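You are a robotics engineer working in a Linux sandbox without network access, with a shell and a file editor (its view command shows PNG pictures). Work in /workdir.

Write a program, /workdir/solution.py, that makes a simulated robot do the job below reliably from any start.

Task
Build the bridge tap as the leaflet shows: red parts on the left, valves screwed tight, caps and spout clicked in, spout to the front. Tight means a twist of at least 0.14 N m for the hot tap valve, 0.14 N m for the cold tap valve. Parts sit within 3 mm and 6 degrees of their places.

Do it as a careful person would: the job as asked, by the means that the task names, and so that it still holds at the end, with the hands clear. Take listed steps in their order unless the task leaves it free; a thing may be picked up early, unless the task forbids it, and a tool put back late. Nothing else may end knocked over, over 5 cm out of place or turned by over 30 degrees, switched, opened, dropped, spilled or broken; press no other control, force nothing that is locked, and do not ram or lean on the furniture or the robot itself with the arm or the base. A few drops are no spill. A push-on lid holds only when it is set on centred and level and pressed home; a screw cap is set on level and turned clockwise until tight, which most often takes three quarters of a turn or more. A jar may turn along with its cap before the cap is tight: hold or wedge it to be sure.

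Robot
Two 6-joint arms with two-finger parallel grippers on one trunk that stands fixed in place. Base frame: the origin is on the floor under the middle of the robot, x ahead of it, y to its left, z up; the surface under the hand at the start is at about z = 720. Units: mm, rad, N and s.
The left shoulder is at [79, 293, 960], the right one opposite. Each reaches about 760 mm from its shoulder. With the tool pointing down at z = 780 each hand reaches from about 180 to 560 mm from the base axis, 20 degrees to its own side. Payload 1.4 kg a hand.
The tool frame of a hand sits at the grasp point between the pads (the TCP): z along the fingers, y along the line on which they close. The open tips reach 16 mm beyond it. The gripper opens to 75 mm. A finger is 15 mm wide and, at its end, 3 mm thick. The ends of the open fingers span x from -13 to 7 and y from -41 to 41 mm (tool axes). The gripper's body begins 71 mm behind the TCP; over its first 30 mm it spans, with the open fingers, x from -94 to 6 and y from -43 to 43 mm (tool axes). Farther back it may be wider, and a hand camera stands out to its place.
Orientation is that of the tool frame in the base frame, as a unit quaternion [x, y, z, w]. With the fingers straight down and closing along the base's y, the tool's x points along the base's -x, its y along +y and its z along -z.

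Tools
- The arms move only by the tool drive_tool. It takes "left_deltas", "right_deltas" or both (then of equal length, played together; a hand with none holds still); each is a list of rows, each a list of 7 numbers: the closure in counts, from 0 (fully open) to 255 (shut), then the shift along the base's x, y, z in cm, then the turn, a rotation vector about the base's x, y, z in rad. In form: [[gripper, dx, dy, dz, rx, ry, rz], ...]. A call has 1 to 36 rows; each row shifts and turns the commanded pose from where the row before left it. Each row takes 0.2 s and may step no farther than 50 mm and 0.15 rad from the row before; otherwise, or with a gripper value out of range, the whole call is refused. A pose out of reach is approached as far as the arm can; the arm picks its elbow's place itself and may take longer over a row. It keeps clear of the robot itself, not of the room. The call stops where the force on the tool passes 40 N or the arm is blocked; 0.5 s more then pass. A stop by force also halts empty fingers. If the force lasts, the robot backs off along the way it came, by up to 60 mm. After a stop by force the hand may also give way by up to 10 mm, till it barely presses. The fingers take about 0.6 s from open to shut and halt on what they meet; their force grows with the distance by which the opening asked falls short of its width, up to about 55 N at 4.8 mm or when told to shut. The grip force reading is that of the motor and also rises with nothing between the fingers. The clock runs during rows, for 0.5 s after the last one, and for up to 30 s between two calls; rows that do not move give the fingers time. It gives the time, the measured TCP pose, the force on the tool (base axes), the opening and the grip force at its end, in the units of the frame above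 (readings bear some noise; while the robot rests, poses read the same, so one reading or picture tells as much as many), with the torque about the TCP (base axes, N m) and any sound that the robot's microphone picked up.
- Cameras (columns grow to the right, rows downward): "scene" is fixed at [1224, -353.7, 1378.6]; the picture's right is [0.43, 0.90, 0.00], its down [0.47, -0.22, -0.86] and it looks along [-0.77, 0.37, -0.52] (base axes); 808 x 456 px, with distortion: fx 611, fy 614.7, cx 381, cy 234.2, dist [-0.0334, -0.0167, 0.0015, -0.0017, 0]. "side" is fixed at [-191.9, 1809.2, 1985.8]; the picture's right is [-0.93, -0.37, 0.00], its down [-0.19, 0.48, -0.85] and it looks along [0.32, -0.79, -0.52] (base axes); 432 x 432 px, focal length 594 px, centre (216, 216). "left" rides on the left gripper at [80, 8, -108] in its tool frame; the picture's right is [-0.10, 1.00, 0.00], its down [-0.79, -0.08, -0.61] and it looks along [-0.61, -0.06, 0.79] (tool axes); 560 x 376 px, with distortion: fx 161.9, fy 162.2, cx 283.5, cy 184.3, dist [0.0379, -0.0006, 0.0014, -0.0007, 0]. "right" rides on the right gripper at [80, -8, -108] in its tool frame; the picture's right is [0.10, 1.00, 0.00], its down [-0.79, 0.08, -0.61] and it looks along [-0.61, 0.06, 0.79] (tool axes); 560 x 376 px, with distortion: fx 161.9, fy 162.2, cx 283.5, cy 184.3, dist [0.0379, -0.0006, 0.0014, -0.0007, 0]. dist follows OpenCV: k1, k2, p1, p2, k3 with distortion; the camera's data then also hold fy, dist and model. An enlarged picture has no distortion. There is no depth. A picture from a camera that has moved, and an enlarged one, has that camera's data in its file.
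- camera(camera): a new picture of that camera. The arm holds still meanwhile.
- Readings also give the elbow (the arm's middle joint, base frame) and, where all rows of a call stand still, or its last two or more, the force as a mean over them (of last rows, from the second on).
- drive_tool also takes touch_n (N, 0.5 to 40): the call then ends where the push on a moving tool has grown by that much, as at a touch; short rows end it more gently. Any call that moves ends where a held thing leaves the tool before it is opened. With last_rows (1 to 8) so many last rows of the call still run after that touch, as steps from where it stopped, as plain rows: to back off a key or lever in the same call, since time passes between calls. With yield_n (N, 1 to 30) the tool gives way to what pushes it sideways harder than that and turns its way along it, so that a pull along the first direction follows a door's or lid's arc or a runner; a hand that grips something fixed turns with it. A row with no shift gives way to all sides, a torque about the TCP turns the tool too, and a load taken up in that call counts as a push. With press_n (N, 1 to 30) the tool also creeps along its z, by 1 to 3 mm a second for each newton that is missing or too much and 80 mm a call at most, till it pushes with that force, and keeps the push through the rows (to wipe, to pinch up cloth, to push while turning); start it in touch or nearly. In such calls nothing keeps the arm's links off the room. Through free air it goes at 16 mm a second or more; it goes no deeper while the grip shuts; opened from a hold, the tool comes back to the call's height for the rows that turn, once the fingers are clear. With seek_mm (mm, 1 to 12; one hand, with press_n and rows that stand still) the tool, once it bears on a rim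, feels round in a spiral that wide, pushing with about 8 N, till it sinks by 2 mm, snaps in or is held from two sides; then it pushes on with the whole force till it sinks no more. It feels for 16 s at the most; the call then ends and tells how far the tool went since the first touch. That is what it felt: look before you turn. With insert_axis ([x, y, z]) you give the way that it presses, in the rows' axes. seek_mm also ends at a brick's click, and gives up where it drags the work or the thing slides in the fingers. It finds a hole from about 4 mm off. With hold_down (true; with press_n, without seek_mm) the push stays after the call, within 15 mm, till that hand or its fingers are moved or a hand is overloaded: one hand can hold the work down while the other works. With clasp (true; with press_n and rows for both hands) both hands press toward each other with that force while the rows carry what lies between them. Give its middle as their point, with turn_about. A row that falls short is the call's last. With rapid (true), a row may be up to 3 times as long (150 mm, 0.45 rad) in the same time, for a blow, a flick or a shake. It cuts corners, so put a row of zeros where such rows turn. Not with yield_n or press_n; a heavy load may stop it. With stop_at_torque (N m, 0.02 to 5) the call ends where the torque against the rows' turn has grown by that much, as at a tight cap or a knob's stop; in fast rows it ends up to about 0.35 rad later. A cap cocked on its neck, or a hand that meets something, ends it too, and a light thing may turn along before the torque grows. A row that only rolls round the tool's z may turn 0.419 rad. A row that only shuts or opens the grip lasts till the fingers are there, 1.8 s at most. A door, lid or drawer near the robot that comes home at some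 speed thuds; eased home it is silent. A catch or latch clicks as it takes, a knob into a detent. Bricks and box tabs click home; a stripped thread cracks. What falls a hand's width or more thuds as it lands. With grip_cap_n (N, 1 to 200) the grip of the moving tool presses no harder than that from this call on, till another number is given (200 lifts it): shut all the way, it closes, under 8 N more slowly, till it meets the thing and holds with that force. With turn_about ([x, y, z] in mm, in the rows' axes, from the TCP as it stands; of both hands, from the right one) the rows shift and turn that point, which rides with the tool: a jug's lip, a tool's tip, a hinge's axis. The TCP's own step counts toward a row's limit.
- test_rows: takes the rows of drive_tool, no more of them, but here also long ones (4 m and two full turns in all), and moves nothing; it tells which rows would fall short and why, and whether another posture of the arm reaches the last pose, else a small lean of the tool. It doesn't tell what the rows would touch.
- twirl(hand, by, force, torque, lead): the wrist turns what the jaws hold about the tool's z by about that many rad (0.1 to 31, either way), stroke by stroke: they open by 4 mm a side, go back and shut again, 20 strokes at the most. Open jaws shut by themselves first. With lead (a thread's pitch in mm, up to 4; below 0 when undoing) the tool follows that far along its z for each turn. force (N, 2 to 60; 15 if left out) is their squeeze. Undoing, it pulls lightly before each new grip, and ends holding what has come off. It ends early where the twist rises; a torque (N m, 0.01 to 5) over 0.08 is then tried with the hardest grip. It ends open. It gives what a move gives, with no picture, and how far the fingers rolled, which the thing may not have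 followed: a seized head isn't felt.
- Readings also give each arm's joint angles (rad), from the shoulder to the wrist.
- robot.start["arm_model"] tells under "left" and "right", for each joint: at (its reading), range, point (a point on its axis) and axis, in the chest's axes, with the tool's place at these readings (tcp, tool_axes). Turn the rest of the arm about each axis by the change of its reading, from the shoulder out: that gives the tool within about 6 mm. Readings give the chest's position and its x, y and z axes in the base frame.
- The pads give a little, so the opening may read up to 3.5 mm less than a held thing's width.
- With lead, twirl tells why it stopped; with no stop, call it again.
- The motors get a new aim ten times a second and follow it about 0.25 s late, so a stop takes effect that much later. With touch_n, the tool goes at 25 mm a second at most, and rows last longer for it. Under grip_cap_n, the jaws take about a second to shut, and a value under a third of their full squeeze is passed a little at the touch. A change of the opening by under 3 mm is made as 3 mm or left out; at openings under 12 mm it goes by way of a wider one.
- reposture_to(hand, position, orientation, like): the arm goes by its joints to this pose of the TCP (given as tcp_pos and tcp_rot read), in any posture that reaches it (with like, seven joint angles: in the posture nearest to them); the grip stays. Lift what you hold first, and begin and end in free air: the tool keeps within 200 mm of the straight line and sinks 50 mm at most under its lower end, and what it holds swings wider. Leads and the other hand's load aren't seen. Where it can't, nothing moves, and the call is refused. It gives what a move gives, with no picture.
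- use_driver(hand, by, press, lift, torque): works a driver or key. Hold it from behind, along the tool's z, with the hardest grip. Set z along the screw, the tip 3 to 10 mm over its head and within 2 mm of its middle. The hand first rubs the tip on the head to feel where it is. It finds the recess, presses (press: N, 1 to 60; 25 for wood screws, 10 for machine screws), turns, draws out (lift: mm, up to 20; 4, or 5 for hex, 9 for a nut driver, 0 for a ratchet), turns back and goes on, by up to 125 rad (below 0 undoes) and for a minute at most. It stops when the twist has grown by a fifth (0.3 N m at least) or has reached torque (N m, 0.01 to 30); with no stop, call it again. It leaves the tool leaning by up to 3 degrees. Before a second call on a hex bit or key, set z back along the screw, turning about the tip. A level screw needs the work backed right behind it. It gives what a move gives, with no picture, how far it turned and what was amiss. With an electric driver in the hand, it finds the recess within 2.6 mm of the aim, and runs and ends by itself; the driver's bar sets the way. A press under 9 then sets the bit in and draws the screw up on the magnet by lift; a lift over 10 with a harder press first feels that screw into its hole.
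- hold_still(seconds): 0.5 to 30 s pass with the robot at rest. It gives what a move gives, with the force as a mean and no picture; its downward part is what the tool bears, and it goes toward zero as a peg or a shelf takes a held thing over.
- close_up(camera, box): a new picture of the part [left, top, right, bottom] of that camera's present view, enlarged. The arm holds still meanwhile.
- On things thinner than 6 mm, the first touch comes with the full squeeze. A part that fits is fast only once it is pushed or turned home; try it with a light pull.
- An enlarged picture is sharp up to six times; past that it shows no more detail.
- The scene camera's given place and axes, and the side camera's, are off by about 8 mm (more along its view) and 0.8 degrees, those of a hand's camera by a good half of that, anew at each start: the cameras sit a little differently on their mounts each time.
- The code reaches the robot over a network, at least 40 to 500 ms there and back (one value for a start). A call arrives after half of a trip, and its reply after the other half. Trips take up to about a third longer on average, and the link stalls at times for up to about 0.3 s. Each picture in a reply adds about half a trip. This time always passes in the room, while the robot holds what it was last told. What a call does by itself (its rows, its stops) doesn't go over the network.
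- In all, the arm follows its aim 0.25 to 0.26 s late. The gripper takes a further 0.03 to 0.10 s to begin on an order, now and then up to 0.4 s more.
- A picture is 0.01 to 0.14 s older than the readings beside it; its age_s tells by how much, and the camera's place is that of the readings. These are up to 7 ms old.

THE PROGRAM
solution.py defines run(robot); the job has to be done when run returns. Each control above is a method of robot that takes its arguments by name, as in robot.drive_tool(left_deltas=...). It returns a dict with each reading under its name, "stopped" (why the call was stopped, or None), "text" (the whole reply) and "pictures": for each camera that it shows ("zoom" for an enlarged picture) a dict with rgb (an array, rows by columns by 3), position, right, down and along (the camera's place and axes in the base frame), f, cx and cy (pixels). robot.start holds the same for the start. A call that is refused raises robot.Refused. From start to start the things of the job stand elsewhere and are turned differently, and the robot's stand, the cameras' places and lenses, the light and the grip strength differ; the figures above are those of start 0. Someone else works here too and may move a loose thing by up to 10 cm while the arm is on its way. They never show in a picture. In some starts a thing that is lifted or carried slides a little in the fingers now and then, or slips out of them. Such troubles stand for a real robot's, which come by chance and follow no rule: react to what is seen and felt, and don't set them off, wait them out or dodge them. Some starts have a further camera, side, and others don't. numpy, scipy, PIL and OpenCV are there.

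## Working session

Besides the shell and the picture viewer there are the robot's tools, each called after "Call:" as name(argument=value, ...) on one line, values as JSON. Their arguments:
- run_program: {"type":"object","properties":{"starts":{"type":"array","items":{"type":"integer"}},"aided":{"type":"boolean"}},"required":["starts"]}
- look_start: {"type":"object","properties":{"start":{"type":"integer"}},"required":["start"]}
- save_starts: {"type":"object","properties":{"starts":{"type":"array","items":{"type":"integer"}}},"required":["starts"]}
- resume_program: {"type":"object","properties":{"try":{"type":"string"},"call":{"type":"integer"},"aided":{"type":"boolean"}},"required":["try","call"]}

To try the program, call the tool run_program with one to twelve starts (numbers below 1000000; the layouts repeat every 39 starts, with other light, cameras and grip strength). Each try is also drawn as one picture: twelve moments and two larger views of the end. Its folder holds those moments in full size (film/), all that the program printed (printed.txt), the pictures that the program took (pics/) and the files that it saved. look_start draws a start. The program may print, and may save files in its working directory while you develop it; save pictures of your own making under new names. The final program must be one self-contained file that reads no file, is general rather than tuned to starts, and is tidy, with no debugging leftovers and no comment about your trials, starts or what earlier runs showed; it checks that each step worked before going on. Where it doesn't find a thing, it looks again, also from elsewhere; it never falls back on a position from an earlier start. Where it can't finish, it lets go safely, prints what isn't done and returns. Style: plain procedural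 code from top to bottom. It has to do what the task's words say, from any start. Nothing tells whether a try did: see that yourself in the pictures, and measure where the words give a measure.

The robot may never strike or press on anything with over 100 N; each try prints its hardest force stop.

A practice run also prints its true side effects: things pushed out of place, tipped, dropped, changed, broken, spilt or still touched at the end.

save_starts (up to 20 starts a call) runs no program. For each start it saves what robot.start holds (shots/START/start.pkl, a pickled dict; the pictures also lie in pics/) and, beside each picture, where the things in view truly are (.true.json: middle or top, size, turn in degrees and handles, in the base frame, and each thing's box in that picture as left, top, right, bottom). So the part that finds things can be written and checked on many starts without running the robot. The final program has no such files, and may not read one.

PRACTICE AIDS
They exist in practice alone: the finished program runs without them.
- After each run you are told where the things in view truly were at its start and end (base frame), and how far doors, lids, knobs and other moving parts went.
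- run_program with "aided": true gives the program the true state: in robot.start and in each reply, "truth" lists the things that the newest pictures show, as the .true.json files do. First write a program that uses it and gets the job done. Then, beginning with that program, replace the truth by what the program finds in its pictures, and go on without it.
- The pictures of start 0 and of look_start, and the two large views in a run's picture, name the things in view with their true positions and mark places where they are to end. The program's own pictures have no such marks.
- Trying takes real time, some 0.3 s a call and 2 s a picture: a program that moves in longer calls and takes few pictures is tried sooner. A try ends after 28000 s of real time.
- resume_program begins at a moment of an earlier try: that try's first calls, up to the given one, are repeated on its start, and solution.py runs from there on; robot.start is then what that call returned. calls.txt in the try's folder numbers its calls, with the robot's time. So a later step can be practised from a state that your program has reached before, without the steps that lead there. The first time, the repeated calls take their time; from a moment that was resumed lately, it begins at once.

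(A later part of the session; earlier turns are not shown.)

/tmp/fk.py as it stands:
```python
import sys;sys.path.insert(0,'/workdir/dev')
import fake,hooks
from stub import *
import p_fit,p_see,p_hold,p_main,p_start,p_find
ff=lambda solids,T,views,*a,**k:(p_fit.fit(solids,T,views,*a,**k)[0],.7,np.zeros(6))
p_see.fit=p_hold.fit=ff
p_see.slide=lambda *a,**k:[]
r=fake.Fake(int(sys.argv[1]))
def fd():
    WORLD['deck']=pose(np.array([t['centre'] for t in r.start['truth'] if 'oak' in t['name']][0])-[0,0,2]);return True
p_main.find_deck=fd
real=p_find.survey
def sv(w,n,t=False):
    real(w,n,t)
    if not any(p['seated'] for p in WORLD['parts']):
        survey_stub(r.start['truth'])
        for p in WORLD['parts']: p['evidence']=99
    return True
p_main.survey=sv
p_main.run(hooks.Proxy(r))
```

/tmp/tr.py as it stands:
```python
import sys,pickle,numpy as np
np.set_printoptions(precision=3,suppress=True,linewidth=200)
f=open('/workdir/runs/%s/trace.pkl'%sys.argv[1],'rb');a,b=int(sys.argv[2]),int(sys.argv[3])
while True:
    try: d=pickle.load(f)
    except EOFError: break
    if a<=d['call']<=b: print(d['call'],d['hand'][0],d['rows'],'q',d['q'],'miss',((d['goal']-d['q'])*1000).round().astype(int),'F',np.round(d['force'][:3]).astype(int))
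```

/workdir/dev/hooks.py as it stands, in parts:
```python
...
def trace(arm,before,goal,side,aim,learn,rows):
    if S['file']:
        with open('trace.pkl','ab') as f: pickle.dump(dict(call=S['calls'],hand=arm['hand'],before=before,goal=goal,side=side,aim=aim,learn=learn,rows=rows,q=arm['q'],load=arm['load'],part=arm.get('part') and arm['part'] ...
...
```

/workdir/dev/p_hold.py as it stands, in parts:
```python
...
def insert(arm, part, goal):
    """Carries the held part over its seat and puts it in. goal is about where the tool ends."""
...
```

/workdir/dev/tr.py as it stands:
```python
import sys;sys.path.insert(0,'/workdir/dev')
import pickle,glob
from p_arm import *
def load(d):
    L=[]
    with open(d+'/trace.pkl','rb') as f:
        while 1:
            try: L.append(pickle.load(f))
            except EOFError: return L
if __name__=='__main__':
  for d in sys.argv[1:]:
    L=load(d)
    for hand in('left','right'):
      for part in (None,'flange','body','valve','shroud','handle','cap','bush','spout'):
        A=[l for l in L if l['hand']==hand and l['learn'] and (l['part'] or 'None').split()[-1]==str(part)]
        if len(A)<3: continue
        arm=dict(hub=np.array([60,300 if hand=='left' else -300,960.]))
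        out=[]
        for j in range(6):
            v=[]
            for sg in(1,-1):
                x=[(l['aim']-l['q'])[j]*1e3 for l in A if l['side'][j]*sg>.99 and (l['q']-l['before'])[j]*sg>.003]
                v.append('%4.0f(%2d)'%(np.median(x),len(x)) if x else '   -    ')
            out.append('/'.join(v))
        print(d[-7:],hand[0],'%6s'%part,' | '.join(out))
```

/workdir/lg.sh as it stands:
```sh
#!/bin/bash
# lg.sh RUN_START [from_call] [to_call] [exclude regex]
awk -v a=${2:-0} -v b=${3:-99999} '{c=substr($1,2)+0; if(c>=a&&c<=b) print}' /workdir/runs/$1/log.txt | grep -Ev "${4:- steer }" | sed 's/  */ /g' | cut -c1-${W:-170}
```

```bash
cd /workdir
cp /tmp/b.py /tmp/tr.py /tmp/fk.py dev/ 2>/dev/null; mv dev/tr.py dev/trace_print.py; python3 -m pyflakes dev/p_*.py 2>/dev/null | grep -v "import \*\|may be undefined" | head; timeout 200 python3 - <<'E'
import sys;sys.path.insert(0,'/workdir/dev')
import p_main,builtins,ast,glob
names=set(dir(p_main))|set(dir(builtins))
import importlib
for f in sorted(glob.glob('/workdir/dev/p_*.py')):
    m=importlib.import_module(f.split('/')[-1][:-3]);t=ast.parse(open(f).read())
    for fn in [n for n in t.body if isinstance(n,ast.FunctionDef)]:
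        loc={n.id for n in ast.walk(fn) if isinstance(n,ast.Name) and isinstance(n.ctx,ast.Store)}|{a.arg for n in ast.walk(fn) if isinstance(n,ast.arguments) for a in n.args+[x for x in (n.vararg,n.kwarg) if x]}|{n.name for n in ast.walk(fn) if isinstance(n,ast.FunctionDef)}
        bad={n.id for n in ast.walk(fn) if isinstance(n,ast.Name) and isinstance(n.ctx,ast.Load)}-loc-set(dir(m))-set(dir(builtins))
        if bad: print(f,fn.name,bad)
E
```

```text
(no output)
```

Call:
run_program(starts=[15,3,14,18,26,24,36,13,10,20], aided=true)

```text
start 15: the program ran to its end; ended at 1477 s after 740 calls; force stops 0; side effects: none; picture: runs/031_start15/film.png
truly, at the start (base frame, mm): deck flange middle [459.0, 234.0, 744.0], turned -166.0 degrees; deck flange middle [348.0, 290.0, 726.0], turned -139.0 degrees; bridge body middle [428.0, -40.0, 777.0], turned -90.0 degrees; valve shroud middle [328.0, -16.0, 732.0], turned 90.0 degrees; cross handle middle [324.0, -135.0, 728.0], turned 96.0 degrees; valve shroud middle [491.0, -252.0, 750.0], turned 1.0 degrees; cross handle middle [432.0, -388.0, 746.0], turned -78.0 degrees; spout bush middle [463.0, 161.0, 755.0], turned 77.0 degrees; hot tap valve middle [655.0, -235.0, 774.0], turned -90.0 degrees; hot index cap middle [420.0, -235.0, 744.0], turned -90.0 degrees; cold tap valve middle [655.0, -300.0, 774.0], turned -90.0 degrees; cold index cap middle [420.0, -295.0, 744.0], turned -90.0 degrees; swan neck spout middle [611.0, 237.0, 760.0], turned 110.0 degrees; oak tap deck middle [560.0, -40.0, 770.0], turned -90.0 degrees; tap kit board middle [540.0, -40.0, 740.0], turned -90.0 degrees
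truly, at the end (base frame, mm): deck flange middle [560.0, -131.0, 774.0], turned 150.0 degrees; deck flange middle [560.0, 50.0, 774.0], turned -170.0 degrees; bridge body middle [560.0, -41.0, 819.0], turned -90.0 degrees; valve shroud middle [560.0, 49.0, 862.0], turned 137.0 degrees; cross handle middle [561.0, 50.0, 882.0], turned 90.0 degrees; valve shroud middle [560.0, -131.0, 862.0], turned 15.0 degrees; cross handle middle [560.0, -130.0, 882.0], turned 0.0 degrees; spout bush middle [560.0, -41.0, 850.0], turned 57.0 degrees; hot tap valve middle [561.0, 49.0, 864.0], turned -74.0 degrees; hot index cap middle [561.0, 49.0, 897.0], turned -44.0 degrees; cold tap valve middle [560.0, -131.0, 864.0], turned -75.0 degrees; cold index cap middle [560.0, -131.0, 897.0], turned -77.0 degrees; swan neck spout middle [501.0, -38.0, 950.0], turned -92.0 degrees
The tap is built.

start 3: the program ran to its end; ended at 1373 s after 650 calls; force stops 0; side effects: none; picture: runs/031_start3/film.png
truly, at the start (base frame, mm): deck flange middle [341.0, 222.0, 726.0], turned -173.0 degrees; deck flange middle [437.0, 407.0, 744.0], turned -14.0 degrees; bridge body middle [452.0, -29.0, 777.0], turned -88.0 degrees; valve shroud middle [342.0, -139.0, 732.0], turned 80.0 degrees; cross handle middle [329.0, 51.0, 728.0], turned 11.0 degrees; valve shroud middle [574.0, -197.0, 750.0], turned 28.0 degrees; cross handle middle [395.0, -310.0, 746.0], turned 99.0 degrees; spout bush middle [322.0, 131.0, 737.0], turned 31.0 degrees; hot tap valve middle [655.0, -185.0, 774.0], turned -90.0 degrees; hot index cap middle [420.0, -185.0, 744.0], turned -90.0 degrees; cold tap valve middle [655.0, -250.0, 774.0], turned -90.0 degrees; cold index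 cap middle [431.0, -229.0, 744.0], turned -73.0 degrees; swan neck spout middle [611.0, 287.0, 760.0], turned 110.0 degrees; oak tap deck middle [560.0, 10.0, 770.0], turned -90.0 degrees; tap kit board middle [540.0, 10.0, 740.0], turned -90.0 degrees
truly, at the end (base frame, mm): deck flange middle [560.0, -81.0, 774.0], turned -152.0 degrees; deck flange middle [560.0, 100.0, 774.0], turned -58.0 degrees; bridge body middle [560.0, 10.0, 819.0], turned -90.0 degrees; valve shroud middle [560.0, 100.0, 862.0], turned 82.0 degrees; cross handle middle [560.0, 100.0, 882.0], turned 0.0 degrees; valve shroud middle [559.0, -80.0, 862.0], turned 46.0 degrees; cross handle middle [560.0, -80.0, 882.0], turned 180.0 degrees; spout bush middle [560.0, 10.0, 850.0], turned 2.0 degrees; hot tap valve middle [560.0, 100.0, 864.0], turned -57.0 degrees; hot index cap middle [560.0, 100.0, 897.0], turned -60.0 degrees; cold tap valve middle [560.0, -80.0, 864.0], turned -73.0 degrees; cold index cap middle [560.0, -80.0, 897.0], turned -56.0 degrees; swan neck spout middle [501.0, 11.0, 950.0], turned -91.0 degrees
The tap is built.

start 14: the program ran to its end; ended at 1666 s after 707 calls; force stops 0; side effects: none; picture: runs/031_start14/film.png
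truly, at the start (base frame, mm): deck flange middle [415.0, 273.0, 744.0], turned -137.0 degrees; deck flange middle [414.0, 495.0, 744.0], turned -120.0 degrees; bridge body middle [428.0, 110.0, 777.0], turned -90.0 degrees; valve shroud middle [592.0, -163.0, 750.0], turned 159.0 degrees; cross handle middle [355.0, -119.0, 735.0], turned 81.0 degrees; valve shroud middle [495.0, -157.0, 750.0], turned 86.0 degrees; cross handle middle [427.0, -269.0, 746.0], turned 82.0 degrees; spout bush middle [264.0, 122.0, 734.0], turned -102.0 degrees; hot tap valve middle [655.0, -85.0, 774.0], turned -90.0 degrees; hot index cap middle [437.0, -71.0, 744.0], turned 165.0 degrees; cold tap valve middle [655.0, -150.0, 774.0], turned -90.0 degrees; cold index cap middle [420.0, -145.0, 744.0], turned -90.0 degrees; swan neck spout middle [611.0, 387.0, 760.0], turned 110.0 degrees; oak tap deck middle [560.0, 110.0, 770.0], turned -90.0 degrees; tap kit board middle [540.0, 110.0, 740.0], turned -90.0 degrees
truly, at the end (base frame, mm): deck flange middle [560.0, 20.0, 774.0], turned -123.0 degrees; deck flange middle [561.0, 200.0, 774.0], turned -166.0 degrees; bridge body middle [561.0, 110.0, 819.0], turned -90.0 degrees; valve shroud middle [561.0, 20.0, 862.0], turned 172.0 degrees; cross handle middle [561.0, 200.0, 882.0], turned 90.0 degrees; valve shroud middle [561.0, 200.0, 862.0], turned 152.0 degrees; cross handle middle [561.0, 20.0, 882.0], turned 90.0 degrees; spout bush middle [561.0, 110.0, 850.0], turned 179.0 degrees; hot tap valve middle [561.0, 200.0, 864.0], turned -44.0 degrees; hot index cap middle [561.0, 200.0, 897.0], turned -165.0 degrees; cold tap valve middle [561.0, 20.0, 864.0], turned -73.0 degrees; cold index cap middle [561.0, 20.0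, 897.0], turned -73.0 degrees; swan neck spout middle [501.0, 109.0, 950.0], turned -89.0 degrees
The tap is built.

start 18: the program ran to its end; ended at 1815 s after 898 calls; force stops 0; side effects: none; picture: runs/031_start18/film.png
truly, at the start (base frame, mm): deck flange middle [422.0, 184.0, 726.0], turned -54.0 degrees; deck flange middle [516.0, 338.0, 744.0], turned 19.0 degrees; bridge body middle [446.0, -8.0, 769.0], turned -113.0 degrees; valve shroud middle [513.0, -165.0, 750.0], turned -167.0 degrees; cross handle middle [453.0, -251.0, 735.0], turned 23.0 degrees; valve shroud middle [572.0, -306.0, 750.0], turned -17.0 degrees; cross handle middle [510.0, -389.0, 746.0], turned 110.0 degrees; spout bush middle [496.0, 186.0, 755.0], turned -122.0 degrees; hot tap valve middle [755.0, -235.0, 774.0], turned -90.0 degrees; hot index cap middle [520.0, -235.0, 744.0], turned -90.0 degrees; cold tap valve middle [755.0, -300.0, 774.0], turned -90.0 degrees; cold index cap middle [520.0, -295.0, 744.0], turned -90.0 degrees; swan neck spout middle [711.0, 237.0, 760.0], turned 110.0 degrees; tap kit board middle [640.0, -40.0, 740.0], turned -90.0 degrees; oak tap deck middle [660.0, -40.0, 770.0], turned -90.0 degrees
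truly, at the end (base frame, mm): deck flange middle [660.0, -129.0, 774.0], turned -115.0 degrees; deck flange middle [660.0, 50.0, 774.0], turned -45.0 degrees; bridge body middle [660.0, -40.0, 819.0], turned -90.0 degrees; valve shroud middle [660.0, 51.0, 862.0], turned 180.0 degrees; cross handle middle [659.0, 50.0, 882.0], turned 88.0 degrees; valve shroud middle [659.0, -130.0, 862.0], turned -29.0 degrees; cross handle middle [510.0, -389.0, 746.0], turned 110.0 degrees; spout bush middle [496.0, 186.0, 755.0], turned -122.0 degrees; hot tap valve middle [660.0, 50.0, 864.0], turned -59.0 degrees; hot index cap middle [520.0, -235.0, 744.0], turned -90.0 degrees; cold tap valve middle [660.0, -130.0, 864.0], turned -75.0 degrees; cold index cap middle [526.0, -292.0, 744.0], turned -86.0 degrees; swan neck spout middle [711.0, 236.0, 760.0], turned 112.0 degrees
Not done: the cold handle and the parts after it are not fitted

start 26: the program ran to its end; ended at 1954 s after 954 calls; force stops 0; side effects: none; picture: runs/031_start26/film.png
truly, at the start (base frame, mm): deck flange middle [425.0, 266.0, 726.0], turned 7.0 degrees; deck flange middle [557.0, 321.0, 744.0], turned -141.0 degrees; bridge body middle [389.0, 9.0, 738.0], turned -72.0 degrees; valve shroud middle [426.0, -142.0, 732.0], turned -156.0 degrees; cross handle middle [546.0, -86.0, 746.0], turned -102.0 degrees; valve shroud middle [454.0, -222.0, 732.0], turned -126.0 degrees; cross handle middle [523.0, -359.0, 746.0], turned 127.0 degrees; spout bush middle [493.0, 171.0, 755.0], turned -139.0 degrees; hot tap valve middle [755.0, -185.0, 774.0], turned -90.0 degrees; hot index cap middle [520.0, -185.0, 744.0], turned -90.0 degrees; cold tap valve middle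 [755.0, -250.0, 774.0], turned -90.0 degrees; cold index cap middle [520.0, -245.0, 744.0], turned -90.0 degrees; swan neck spout middle [711.0, 287.0, 760.0], turned 111.0 degrees; tap kit board middle [640.0, 10.0, 740.0], turned -90.0 degrees; oak tap deck middle [660.0, 10.0, 770.0], turned -90.0 degrees
truly, at the end (base frame, mm): deck flange middle [660.0, 100.0, 774.0], turned -8.0 degrees; deck flange middle [659.0, -80.0, 774.0], turned 36.0 degrees; bridge body middle [660.0, 10.0, 819.0], turned -90.0 degrees; valve shroud middle [659.0, -81.0, 862.0], turned -173.0 degrees; cross handle middle [660.0, 100.0, 882.0], turned -90.0 degrees; valve shroud middle [659.0, 100.0, 862.0], turned 6.0 degrees; cross handle middle [659.0, -80.0, 882.0], turned -179.0 degrees; spout bush middle [659.0, 10.0, 850.0], turned -141.0 degrees; hot tap valve middle [660.0, 100.0, 864.0], turned -75.0 degrees; hot index cap middle [660.0, 100.0, 897.0], turned -29.0 degrees; cold tap valve middle [659.0, -80.0, 864.0], turned -75.0 degrees; cold index cap middle [659.0, -80.0, 897.0], turned -90.0 degrees; swan neck spout middle [600.0, 9.0, 950.0], turned -89.0 degrees
The tap is built.

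start 24: the program ran to its end; ended at 1822 s after 756 calls; force stops 0; side effects: none; picture: runs/031_start24/film.png
truly, at the start (base frame, mm): deck flange middle [423.0, 299.0, 744.0], turned -3.0 degrees; deck flange middle [360.0, 405.0, 737.0], turned 68.0 degrees; bridge body middle [428.0, 60.0, 777.0], turned -90.0 degrees; valve shroud middle [606.0, -180.0, 750.0], turned -23.0 degrees; cross handle middle [349.0, -87.0, 734.0], turned -158.0 degrees; valve shroud middle [521.0, -144.0, 750.0], turned -14.0 degrees; cross handle middle [493.0, -319.0, 746.0], turned 44.0 degrees; spout bush middle [296.0, 118.0, 737.0], turned 70.0 degrees; hot tap valve middle [655.0, -135.0, 774.0], turned -90.0 degrees; hot index cap middle [438.0, -126.0, 744.0], turned 104.0 degrees; cold tap valve middle [655.0, -200.0, 774.0], turned -90.0 degrees; cold index cap middle [420.0, -195.0, 744.0], turned -90.0 degrees; swan neck spout middle [611.0, 337.0, 760.0], turned 110.0 degrees; oak tap deck middle [560.0, 60.0, 770.0], turned -90.0 degrees; tap kit board middle [540.0, 60.0, 740.0], turned -90.0 degrees
truly, at the end (base frame, mm): deck flange middle [560.0, -31.0, 774.0], turned -99.0 degrees; deck flange middle [560.0, 150.0, 774.0], turned 21.0 degrees; bridge body middle [561.0, 59.0, 819.0], turned -90.0 degrees; valve shroud middle [560.0, -31.0, 862.0], turned -8.0 degrees; cross handle middle [561.0, 149.0, 882.0], turned 180.0 degrees; valve shroud middle [561.0, 149.0, 862.0], turned 79.0 degrees; cross handle middle [560.0, -31.0, 882.0], turned 90.0 degrees; spout bush middle [561.0, 59.0, 850.0], turned 30.0 degrees; hot tap valve middle [561.0, 149.0, 864.0], turned -73.0 degrees; hot index cap middle [561.0, 149.0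, 897.0], turned 136.0 degrees; cold tap valve middle [561.0, -31.0, 864.0], turned -75.0 degrees; cold index cap middle [561.0, -31.0, 897.0], turned -74.0 degrees; swan neck spout middle [502.0, 59.0, 950.0], turned -90.0 degrees
The tap is built.

start 36: the program ran to its end; ended at 1671 s after 805 calls; force stops 2, the hardest at 121 N; side effects: none; picture: runs/031_start36/film.png
truly, at the start (base frame, mm): deck flange middle [327.0, 292.0, 726.0], turned 46.0 degrees; deck flange middle [421.0, 355.0, 744.0], turned -177.0 degrees; bridge body middle [295.0, 84.0, 738.0], turned -87.0 degrees; valve shroud middle [575.0, -185.0, 750.0], turned -90.0 degrees; cross handle middle [342.0, -231.0, 728.0], turned -85.0 degrees; valve shroud middle [515.0, -214.0, 750.0], turned -128.0 degrees; cross handle middle [458.0, -336.0, 746.0], turned 176.0 degrees; spout bush middle [405.0, 281.0, 755.0], turned 23.0 degrees; hot tap valve middle [655.0, -185.0, 774.0], turned -90.0 degrees; hot index cap middle [420.0, -185.0, 744.0], turned -90.0 degrees; cold tap valve middle [655.0, -250.0, 774.0], turned -90.0 degrees; cold index cap middle [420.0, -245.0, 744.0], turned -90.0 degrees; swan neck spout middle [611.0, 287.0, 760.0], turned 111.0 degrees; oak tap deck middle [560.0, 10.0, 770.0], turned -90.0 degrees; tap kit board middle [540.0, 10.0, 740.0], turned -90.0 degrees
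truly, at the end (base frame, mm): deck flange middle [560.0, 100.0, 774.0], turned 17.0 degrees; deck flange middle [559.0, -80.0, 774.0], turned 124.0 degrees; bridge body middle [560.0, 10.0, 819.0], turned -90.0 degrees; valve shroud middle [560.0, 100.0, 862.0], turned -42.0 degrees; cross handle middle [560.0, 100.0, 882.0], turned -90.0 degrees; valve shroud middle [559.0, -80.0, 862.0], turned -108.0 degrees; cross handle middle [559.0, -80.0, 882.0], turned -90.0 degrees; spout bush middle [560.0, 11.0, 850.0], turned -7.0 degrees; hot tap valve middle [561.0, 100.0, 864.0], turned -59.0 degrees; hot index cap middle [561.0, 100.0, 897.0], turned -59.0 degrees; cold tap valve middle [559.0, -80.0, 864.0], turned -73.0 degrees; cold index cap middle [559.0, -80.0, 897.0], turned -73.0 degrees; swan neck spout middle [501.0, 11.0, 950.0], turned -91.0 degrees
The tap is built.

start 13: the program ran to its end; ended at 1645 s after 916 calls; force stops 0; side effects: none; picture: runs/031_start13/film.png
truly, at the start (base frame, mm): deck flange middle [485.0, 212.0, 744.0], turned 149.0 degrees; deck flange middle [401.0, 423.0, 735.0], turned 86.0 degrees; bridge body middle [386.0, 84.0, 759.0], turned 92.0 degrees; valve shroud middle [490.0, -46.0, 750.0], turned -33.0 degrees; cross handle middle [374.0, -162.0, 728.0], turned -77.0 degrees; valve shroud middle [633.0, -192.0, 750.0], turned 14.0 degrees; cross handle middle [461.0, -301.0, 746.0], turned -33.0 degrees; spout bush middle [384.0, 240.0, 737.0], turned 137.0 degrees; hot tap valve middle [705.0, -135.0, 774.0], turned -90.0 degrees; hot index cap middle [470.0, -135.0, 744.0], turned -90.0 degrees; cold tap valve middle [705.0, -200.0, 774.0], turned -90.0 degrees; cold index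 cap middle [453.0, -178.0, 744.0], turned 92.0 degrees; swan neck spout middle [661.0, 337.0, 760.0], turned 111.0 degrees; oak tap deck middle [610.0, 60.0, 770.0], turned -90.0 degrees; tap kit board middle [590.0, 60.0, 740.0], turned -90.0 degrees
truly, at the end (base frame, mm): deck flange middle [609.0, -30.0, 774.0], turned 132.0 degrees; deck flange middle [609.0, 150.0, 774.0], turned 40.0 degrees; bridge body middle [609.0, 59.0, 819.0], turned -90.0 degrees; valve shroud middle [490.0, -46.0, 750.0], turned -33.0 degrees; cross handle middle [374.0, -162.0, 728.0], turned -77.0 degrees; valve shroud middle [633.0, -192.0, 750.0], turned 14.0 degrees; cross handle middle [461.0, -301.0, 746.0], turned -33.0 degrees; spout bush middle [384.0, 240.0, 737.0], turned 137.0 degrees; hot tap valve middle [609.0, 149.0, 864.0], turned -101.0 degrees; hot index cap middle [470.0, -135.0, 744.0], turned -90.0 degrees; cold tap valve middle [608.0, -31.0, 864.0], turned -90.0 degrees; cold index cap middle [453.0, -178.0, 744.0], turned 92.0 degrees; swan neck spout middle [661.0, 337.0, 760.0], turned 112.0 degrees
Not done: the cold valve is not tight, and the parts after it are not fitted

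start 10: the program ran to its end; ended at 2131 s after 909 calls; force stops 0; side effects: none; picture: runs/031_start10/film.png
truly, at the start (base frame, mm): deck flange middle [435.0, 252.0, 744.0], turned 100.0 degrees; deck flange middle [353.0, 364.0, 735.0], turned -134.0 degrees; bridge body middle [350.0, 75.0, 769.0], turned 180.0 degrees; valve shroud middle [611.0, -162.0, 750.0], turned 2.0 degrees; cross handle middle [393.0, -82.0, 746.0], turned 81.0 degrees; valve shroud middle [321.0, -258.0, 732.0], turned -128.0 degrees; cross handle middle [458.0, -315.0, 746.0], turned -110.0 degrees; spout bush middle [362.0, 213.0, 737.0], turned -47.0 degrees; hot tap valve middle [655.0, -185.0, 774.0], turned -90.0 degrees; hot index cap middle [420.0, -185.0, 744.0], turned -90.0 degrees; cold tap valve middle [655.0, -250.0, 774.0], turned -90.0 degrees; cold index cap middle [432.0, -229.0, 744.0], turned 42.0 degrees; swan neck spout middle [611.0, 287.0, 760.0], turned 111.0 degrees; oak tap deck middle [560.0, 10.0, 770.0], turned -90.0 degrees; tap kit board middle [540.0, 10.0, 740.0], turned -90.0 degrees
truly, at the end (base frame, mm): deck flange middle [560.0, -80.0, 774.0], turned 24.0 degrees; deck flange middle [560.0, 101.0, 774.0], turned 178.0 degrees; bridge body middle [560.0, 11.0, 819.0], turned -90.0 degrees; valve shroud middle [561.0, -79.0, 862.0], turned 118.0 degrees; cross handle middle [560.0, 101.0, 882.0], turned 90.0 degrees; valve shroud middle [560.0, 101.0, 862.0], turned -105.0 degrees; cross handle middle [560.0, -79.0, 882.0], turned -90.0 degrees; spout bush middle [560.0, 11.0, 850.0], turned -76.0 degrees; hot tap valve middle [561.0, 101.0, 864.0], turned -59.0 degrees; hot index cap middle [561.0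, 101.0, 897.0], turned -59.0 degrees; cold tap valve middle [560.0, -79.0, 864.0], turned -61.0 degrees; cold index cap middle [560.0, -79.0, 897.0], turned 58.0 degrees; swan neck spout middle [252.0, 172.0, 732.0], turned 157.0 degrees
Not done: the spout and the parts after it are not fitted

start 20: the program ran to its end; ended at 1949 s after 874 calls; force stops 0; side effects: none; picture: runs/031_start20/film.png
truly, at the start (base frame, mm): deck flange middle [389.0, 290.0, 744.0], turned -96.0 degrees; deck flange middle [364.0, 364.0, 738.0], turned 12.0 degrees; bridge body middle [428.0, 60.0, 777.0], turned -90.0 degrees; valve shroud middle [327.0, 125.0, 732.0], turned -71.0 degrees; cross handle middle [486.0, -132.0, 746.0], turned -96.0 degrees; valve shroud middle [359.0, 29.0, 741.0], turned 57.0 degrees; cross handle middle [409.0, -266.0, 746.0], turned 106.0 degrees; spout bush middle [361.0, 227.0, 737.0], turned 17.0 degrees; hot tap valve middle [655.0, -135.0, 774.0], turned -90.0 degrees; hot index cap middle [420.0, -135.0, 744.0], turned -90.0 degrees; cold tap valve middle [655.0, -200.0, 774.0], turned -90.0 degrees; cold index cap middle [420.0, -195.0, 744.0], turned -90.0 degrees; swan neck spout middle [611.0, 337.0, 760.0], turned 110.0 degrees; oak tap deck middle [560.0, 60.0, 770.0], turned -90.0 degrees; tap kit board middle [540.0, 60.0, 740.0], turned -90.0 degrees
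truly, at the end (base frame, mm): deck flange middle [560.0, 149.0, 774.0], turned -109.0 degrees; deck flange middle [559.0, -31.0, 774.0], turned -77.0 degrees; bridge body middle [559.0, 59.0, 819.0], turned -90.0 degrees; valve shroud middle [559.0, -31.0, 862.0], turned 158.0 degrees; cross handle middle [559.0, 149.0, 882.0], turned -1.0 degrees; valve shroud middle [559.0, 149.0, 862.0], turned 144.0 degrees; cross handle middle [559.0, -30.0, 882.0], turned -180.0 degrees; spout bush middle [559.0, 60.0, 850.0], turned 6.0 degrees; hot tap valve middle [560.0, 149.0, 864.0], turned -61.0 degrees; hot index cap middle [560.0, 149.0, 897.0], turned -59.0 degrees; cold tap valve middle [559.0, -31.0, 864.0], turned -75.0 degrees; cold index cap middle [559.0, -31.0, 897.0], turned -72.0 degrees; swan neck spout middle [500.0, 60.0, 950.0], turned -91.0 degrees
The tap is built.
```

```bash
cd /workdir; grep -n "REPLY" runs/031_start36/log.txt | grep -v "torque grew\|snap" | cut -c1-420; echo; W=150 ./lg.sh 031_start13 | grep -E "tighten|strokes|REPLY|MARK (screw|cold valve)" | sed 's/the commanded pose is now the measured one//' | cut -c1-130
```

```text
208:[151 328] REPLY ['stopped in row 3 (left hand): the force on the tool passed its limit at 40 N (the readings are from after the stop); the commanded pose is now the measured one'] [[2.6, -0.4, 0.0], [0.0, 0.03, 0.04], [-0.4, -0.8, 0.2], [-0.02, 0.01, 0.01]] []
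287:[248 551] REPLY ['stopped in row 3 (left hand): the force on the tool passed its limit at 121 N (the readings are from after the stop); the commanded pose is now the measured one'] [[1.8, 0.8, 6.7], [1.25, 0.01, -0.03], [-0.1, -0.5, -0.4], [0.03, -0.04, 0.02]] []
308:[274 594] REPLY ['stopped in row 23 (left hand): the arm was blocked; the commanded pose is now the measured one'] [[2.2, -1.3, -4.1], [-0.03, -0.18, 0.05], [0.6, -0.8, -0.2], [-0.03, 0.01, 0.0]] []

[302 550] MARK screw hot valve cpu 81
[302 550] strokes left [ 60. 50. -80.]
[370 736] REPLY ['stopped in row 7 (left hand): the torque grew by the amount asked; '] [[-0.3, -0.6, 0.3], 
[371 737] tighten gap 22.40 stopped True gone 0.79
[374 742] MARK cold valve cpu 84
[388 770] MARK cold valve cpu 84
[404 796] MARK cold valve cpu 85
[542 995] MARK cold valve cpu 93
[584 1057] MARK screw cold valve cpu 96
[584 1057] strokes right [ 65. 85. -30.]
[679 1287] tighten gap 22.40 stopped False gone 27.52
[693 1317] tighten gap 22.40 stopped False gone 26.67
[706 1336] tighten gap 8.10 stopped False gone 0.00
[719 1355] tighten gap 8.10 stopped False gone 0.00
[731 1372] tighten gap 8.10 stopped False gone 0.00
[744 1390] tighten gap 8.10 stopped False gone 0.00
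[757 1408] tighten gap 14.60 stopped False gone 0.00
[770 1426] tighten gap 8.10 stopped False gone 0.00
[780 1440] tighten gap 8.10 stopped False gone 0.00
[790 1454] tighten gap 8.10 stopped False gone 0.00
[792 1459] strokes right [ 65. 85. -30.]
[809 1490] tighten gap 14.60 stopped False gone 0.00
[822 1508] tighten gap 14.60 stopped False gone 0.00
[832 1523] tighten gap 14.60 stopped False gone 0.00
[842 1536] tighten gap 14.60 stopped False gone 0.00
[852 1550] tighten gap 14.60 stopped False gone 0.00
[863 1566] tighten gap 8.10 stopped False gone 0.00
[876 1584] tighten gap 8.10 stopped False gone 0.00
[889 1602] tighten gap 14.60 stopped False gone 0.00
[902 1620] tighten gap 14.60 stopped False gone 0.00
[913 1636] tighten gap 8.10 stopped False gone 0.00
```

```bash
cd /workdir; W=200 ./lg.sh 031_start18 | awk '/MARK cold handle/{f=1} f' | grep -E "PLAN|SURVEY|cold handle 0|gripped|LOST" | sed 's/np.int64//g' | head -14; echo;  W=150 ./lg.sh 031_start10 | awk '/MARK spout/{f=1} f' | grep -vE "overlook|spot |scan|travel|MARK spout" | sed 's/np.int64//g' | head -60
```

```text
[813 1643] PLAN cold handle -6.68 right None 0 ((1), (14)) -2.37 -4.31
[816 1654] #280 cold handle 0.44 [-2.1 -1.79 -5.37]
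[816 1654] paint cold handle 0.00 153
[819 1658] #281 cold handle 0.34 [ 0.98 0.12 -0.92]
[822 1664] SURVEY cold handle82:532,-374,746,T0 hot cap57:544,-221,742,T0 cold cap80:545,-282,742,T0 bush106:504,195,755,T0 spout86:723,256,753,T89
[822 1664] PLAN cold handle -6.67 right None 0 ((1), (14)) -2.36 -4.31
[824 1670] #284 cold handle 0.44 [-2.49 -1.29 -5.38]
[824 1670] paint cold handle 0.00 153
[826 1672] #285 cold handle 0.33 [ 0.96 1.04 -0.7 ]
[829 1677] SURVEY cold handle75:532,-374,746,T0 hot cap57:544,-221,742,T0 cold cap80:545,-282,742,T0 bush106:504,195,755,T0 spout86:723,256,753,T89
[829 1677] PLAN cold handle -6.69 right None 0 ((1), (14)) -2.38 -4.31
[831 1683] #288 cold handle 0.43 [-1.98 -1.07 -4.93]
[831 1683] paint cold handle 0.00 154
[833 1686] #289 cold handle 0.34 [ 0.31 0.35 -0.93]

[704 1648] PLAN spout -24.49 left [262.82 394.01 735.09] 263 ((0), (882)) -1.82 -inf
[707 1663] #228 spout 0.70 [-5.59 -1.02 6.99]
[707 1663] paint spout 0.00 754
[710 1667] #229 spout 0.71 [-0.15 0.65 0.19]
[710 1667] paint spout 0.00 692
[716 1679] gripped spout 21.60 19.40
[720 1692] #230 hold 0.64 [-59.5 200.4 34.1]
[722 1697] put down, over by -5.62
[726 1703] #231 spout 0.71 [ 7.25 -3.39 -1.27]
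[726 1703] paint spout 0.00 712
[726 1703] PLAN spout -14.21 left None 263 ((0), (66)) -4.52 -9.69
[728 1711] #232 spout 0.67 [-2.49 -1.48 -0.61]
[728 1711] paint spout 0.00 583
[734 1723] #233 spout 0.65 [-0.42 0.97 -0.6 ]
[734 1723] paint spout 0.00 595
[740 1740] gripped spout 36.70 19.40
[742 1744] PLAN spout -21.68 left None 263 ((0), (66)) -11.99 -9.69
[744 1749] #234 spout 0.66 [ 0.15 -0.91 0.87]
[744 1749] paint spout 0.00 588
[750 1761] #235 spout 0.66 [-0. 0.74 -0.58]
[750 1761] paint spout 0.00 586
[756 1777] gripped spout 36.70 19.40
[758 1782] PLAN spout -25.00 left [373.75 239.66 753.09] 263 ((0), (522)) -1.03 -inf
[760 1787] #236 spout 0.77 [ 2.05 -2.35 0.04]
[760 1787] paint spout 0.00 644
[766 1799] #237 spout 0.84 [-0.44 1.01 -0.33]
[766 1799] paint spout 0.00 657
[772 1816] gripped spout 36.70 19.40
[774 1820] PLAN spout -27.55 left [543.97 400.13 753.09] 263 ((0), (810)) -1.71 -inf
[776 1827] #238 spout 0.74 [1.08 1.55 0.77]
[776 1827] paint spout 0.00 716
[782 1838] #239 spout 0.70 [ 0.4 -0.61 0. ]
[782 1838] paint spout 0.00 676
[788 1853] gripped spout 36.70 19.40
[790 1858] PLAN spout -28.65 left None 263 ((0), (91)) -20.82 -7.83
[792 1864] #240 spout 0.64 [-2.22 -1.07 -0.74]
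[792 1864] paint spout 0.00 617
[798 1876] #241 spout 0.64 [ 0.14 1.08 -0.29]
[798 1876] paint spout 0.00 624
[804 1892] gripped spout 28.40 19.40
[806 1896] PLAN spout -32.10 left [384.17 371.65 753.09] 263 ((0), (594)) -6.58 -inf
[808 1901] #242 spout 0.78 [ 1.01 -1.51 0.49]
[808 1901] paint spout 0.00 622
[814 1914] #243 spout 0.80 [-0.09 -0.51 0.67]
[814 1914] paint spout 0.00 613
[820 1930] gripped spout 36.70 19.40
[822 1935] PLAN spout -29.41 right [162.94 257.05 735.09] 263 ((1), (906)) -3.67 -inf
[825 1949] #244 spout 0.56 [0.68 2.92 2.43]
[825 1949] paint spout 0.00 775
[827 1952] #245 spout 0.51 [ 0.49 -0.02 0.52]
[827 1952] paint spout 0.00 703
[834 1965] gripped spout 21.60 19.40
[837 1972] #246 hold 0.62 [-53.3 200.5 44. ]
[839 1977] put down, over by 0.41
[843 1983] #247 spout 0.57 [-0.5 1.55 0.08]
[843 1983] paint spout 0.00 767
[843 1983] PLAN spout -11.23 left None 0 ((0), (91)) -3.40 -7.83
[846 1996] #248 spout 0.65 [-1.09 -2. -3.02]
[846 1996] paint spout 0.00 626
[852 2009] #249 spout 0.68 [ 0.69 0.27 -0.86]
```

```bash
cd /workdir; W=150 ./lg.sh 031_start36 132 156 "paint" | sed 's/np.int64//g'; python3 /tmp/tr.py 031_start36 144 152; echo;  W=150 ./lg.sh 031_start36 225 280 "paint|line up| seat " | sed 's/np.int64//g'; python3 /tmp/tr.py 031_start36 243 250
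```

```text
[134 285] #86 seated 0.42 0.78 off [-1.3 -0.2 -0.8] h -0.2 yaw -60.0
[134 285] MARK body cpu 71
[134 285] PLAN body -41.02 left [231.23 9.91 739.47] 328 ((0), (611)) -9.47 -inf
[134 285] travel right [ 270. -470. 989.47] rows 20 spare 5.00
[135 292] travel left [262.4 71.13 797.34] rows 31 spare 2.00
[138 302] #87 body 0.61 [-2.6 0.49 -1.25]
[143 312] steer 4 [-16.4 -27.91 -1.08 -0.32 1.27 -8.6 ]
[144 312] #88 body 0.60 [1.07 1.77 0.23]
[150 327] steer 5 [ -62.34 -106.21 -11.31 0.19 2.55 -16.75]
[150 327] gripped body 52.00 35
[151 328] REPLY ['stopped in row 3 (left hand): the force on the tool passed its limit at 40 N (the readings are from after the stop); the commanded p
[153 332] MARK body cpu 72
[153 332] PLAN body -48.50 left [231.23 9.91 739.47] 328 ((0), (611)) -16.95 -inf
[153 332] travel left [261.06 72.84 796.34] rows 12 spare 0.77
[155 336] #89 body 0.07 [-1.13 30.92 7.22]
[155 336] MARK body cpu 74
[155 336] overlook left [np.float64(314.6422968616612), np.float64(140.41309956542565), np.float64(969.4723947925926)] [254.64 190.41 969.47] 0.17 166
[155 336] travel left [254.64 190.41 969.47] rows 19 spare 5.00
145 l 27 q [-1.02   0.551  0.677 -1.09   0.393 -1.785] miss [-138   31  -10  -49  -58 -115] F [2 1 7]
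146 l 4 q [-0.944  0.557  0.679 -1.095  0.392 -1.766] miss [-136    7   -2  -15  -23  -55] F [ 0 -1  2]
147 l 4 q [-0.859  0.563  0.677 -1.097  0.402 -1.749] miss [-146   -1    3   -6  -26  -41] F [-1  1  2]
148 l 4 q [-0.768  0.569  0.668 -1.098  0.401 -1.733] miss [-151   -5   15   -5  -13  -33] F [0 1 1]
149 l 4 q [-0.673  0.573  0.653 -1.093  0.377 -1.719] miss [-154   -5   25  -10   13  -28] F [-1  0  2]
150 l 4 q [-0.577  0.571  0.615 -1.066  0.358 -1.709] miss [-156   -3   52  -33   13  -22] F [-3 -1  4]

[226 510] #104 scan [315. 140.]
[226 510] #105 find body 109 [248. 181. 722.]
[228 510] #106 ends 7.2
[228 510] #107 ends 7.2
[228 510] SURVEY body108:248,180,761,T0 hot valve124:653,-172,775,T0 cold valve126:653,-236,775,T0 hot shroud129:577,-173,747,T0 cold shroud154:516,-2
[228 510] PLAN body -5.69 left None 0 ((0), (477)) -3.35 -2.35
[228 510] travel left [249.6 184.85 843.5 ] rows 20 spare 4.69
[230 518] #108 body 0.64 [-1.3 -0.9 0.64]
[235 528] steer 4 [ 2.69 -12.61 1.48 1.95 -0.13 1.43]
[236 528] #109 body 0.63 [-1.31 1.08 -0.83]
[242 541] steer 5 [ -2.05 -24.6 3.74 3.22 1.81 2.18]
[242 541] gripped body 52.00 35
[244 543] MARK body cpu 85
[244 543] PLAN body -10.88 left None 0 ((0), (574)) -7.11 -3.77
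[244 543] travel left [247.25 188.59 839.97] rows 14 spare 1.65
[246 547] #110 body 0.61 [ 0.43 -1.7 0.35]
[248 551] REPLY ['stopped in row 3 (left hand): the force on the tool passed its limit at 121 N (the readings are from after the stop); the commanded 
[252 558] steer 4 [ 1.73 2.48 4.16 2.61 -0.67 0.4 ]
[253 558] #111 body 0.58 [ 3.3 -6.67 -0.61]
[256 564] steer 2 [-0.81 -0.24 -0.02 -0.72 0.34 0.03]
[257 564] gripped body 33.80 35
[258 567] travel left [547.81 24.17 888.97] rows 26 spare 2.00
[262 577] steer 2 [-0.61 0.38 0.07 -0.72 0.81 -0.61]
[266 582] steer 3 [ 2.26 -0.71 1.36 -0.81 -0.13 -0.31]
[270 586] steer 3 [ 0.44 0.05 0.61 -0.52 0.49 -0.47]
[271 586] MARK lined body cpu 87
[273 588] press 3 3 1
[274 594] REPLY ['stopped in row 23 (left hand): the arm was blocked; the commanded pose is now the measured one'] [[2.2, -1.3, -4.1], [-0.03, -0.18, 
244 l 8 q [-0.009  0.171  1.016 -1.035 -0.597 -2.032] miss [ -34 -185  -78  233   -1   58] F [-3 -2  0]
245 l 14 q [ 0.077  0.326  1.079 -1.246 -1.06  -1.756] miss [ -43 -281  -23  199   16  116] F [ 2  3 -3]
247 l 4 q [ 0.061  0.438  1.087 -1.376 -1.121 -1.758] miss [ -40 -277   -1  177   81  127] F [-1 -1  3]
249 l 4 q [ 0.076  0.519  1.044 -1.321 -1.206 -1.812] miss [ -20 -141   49  -19   97   76] F [0 2 2]
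250 l 4 q [ 0.061  0.454  1.055 -1.296 -1.169 -1.784] miss [ 12   6  -1   1 -11 -10] F [-2  0  1]
```

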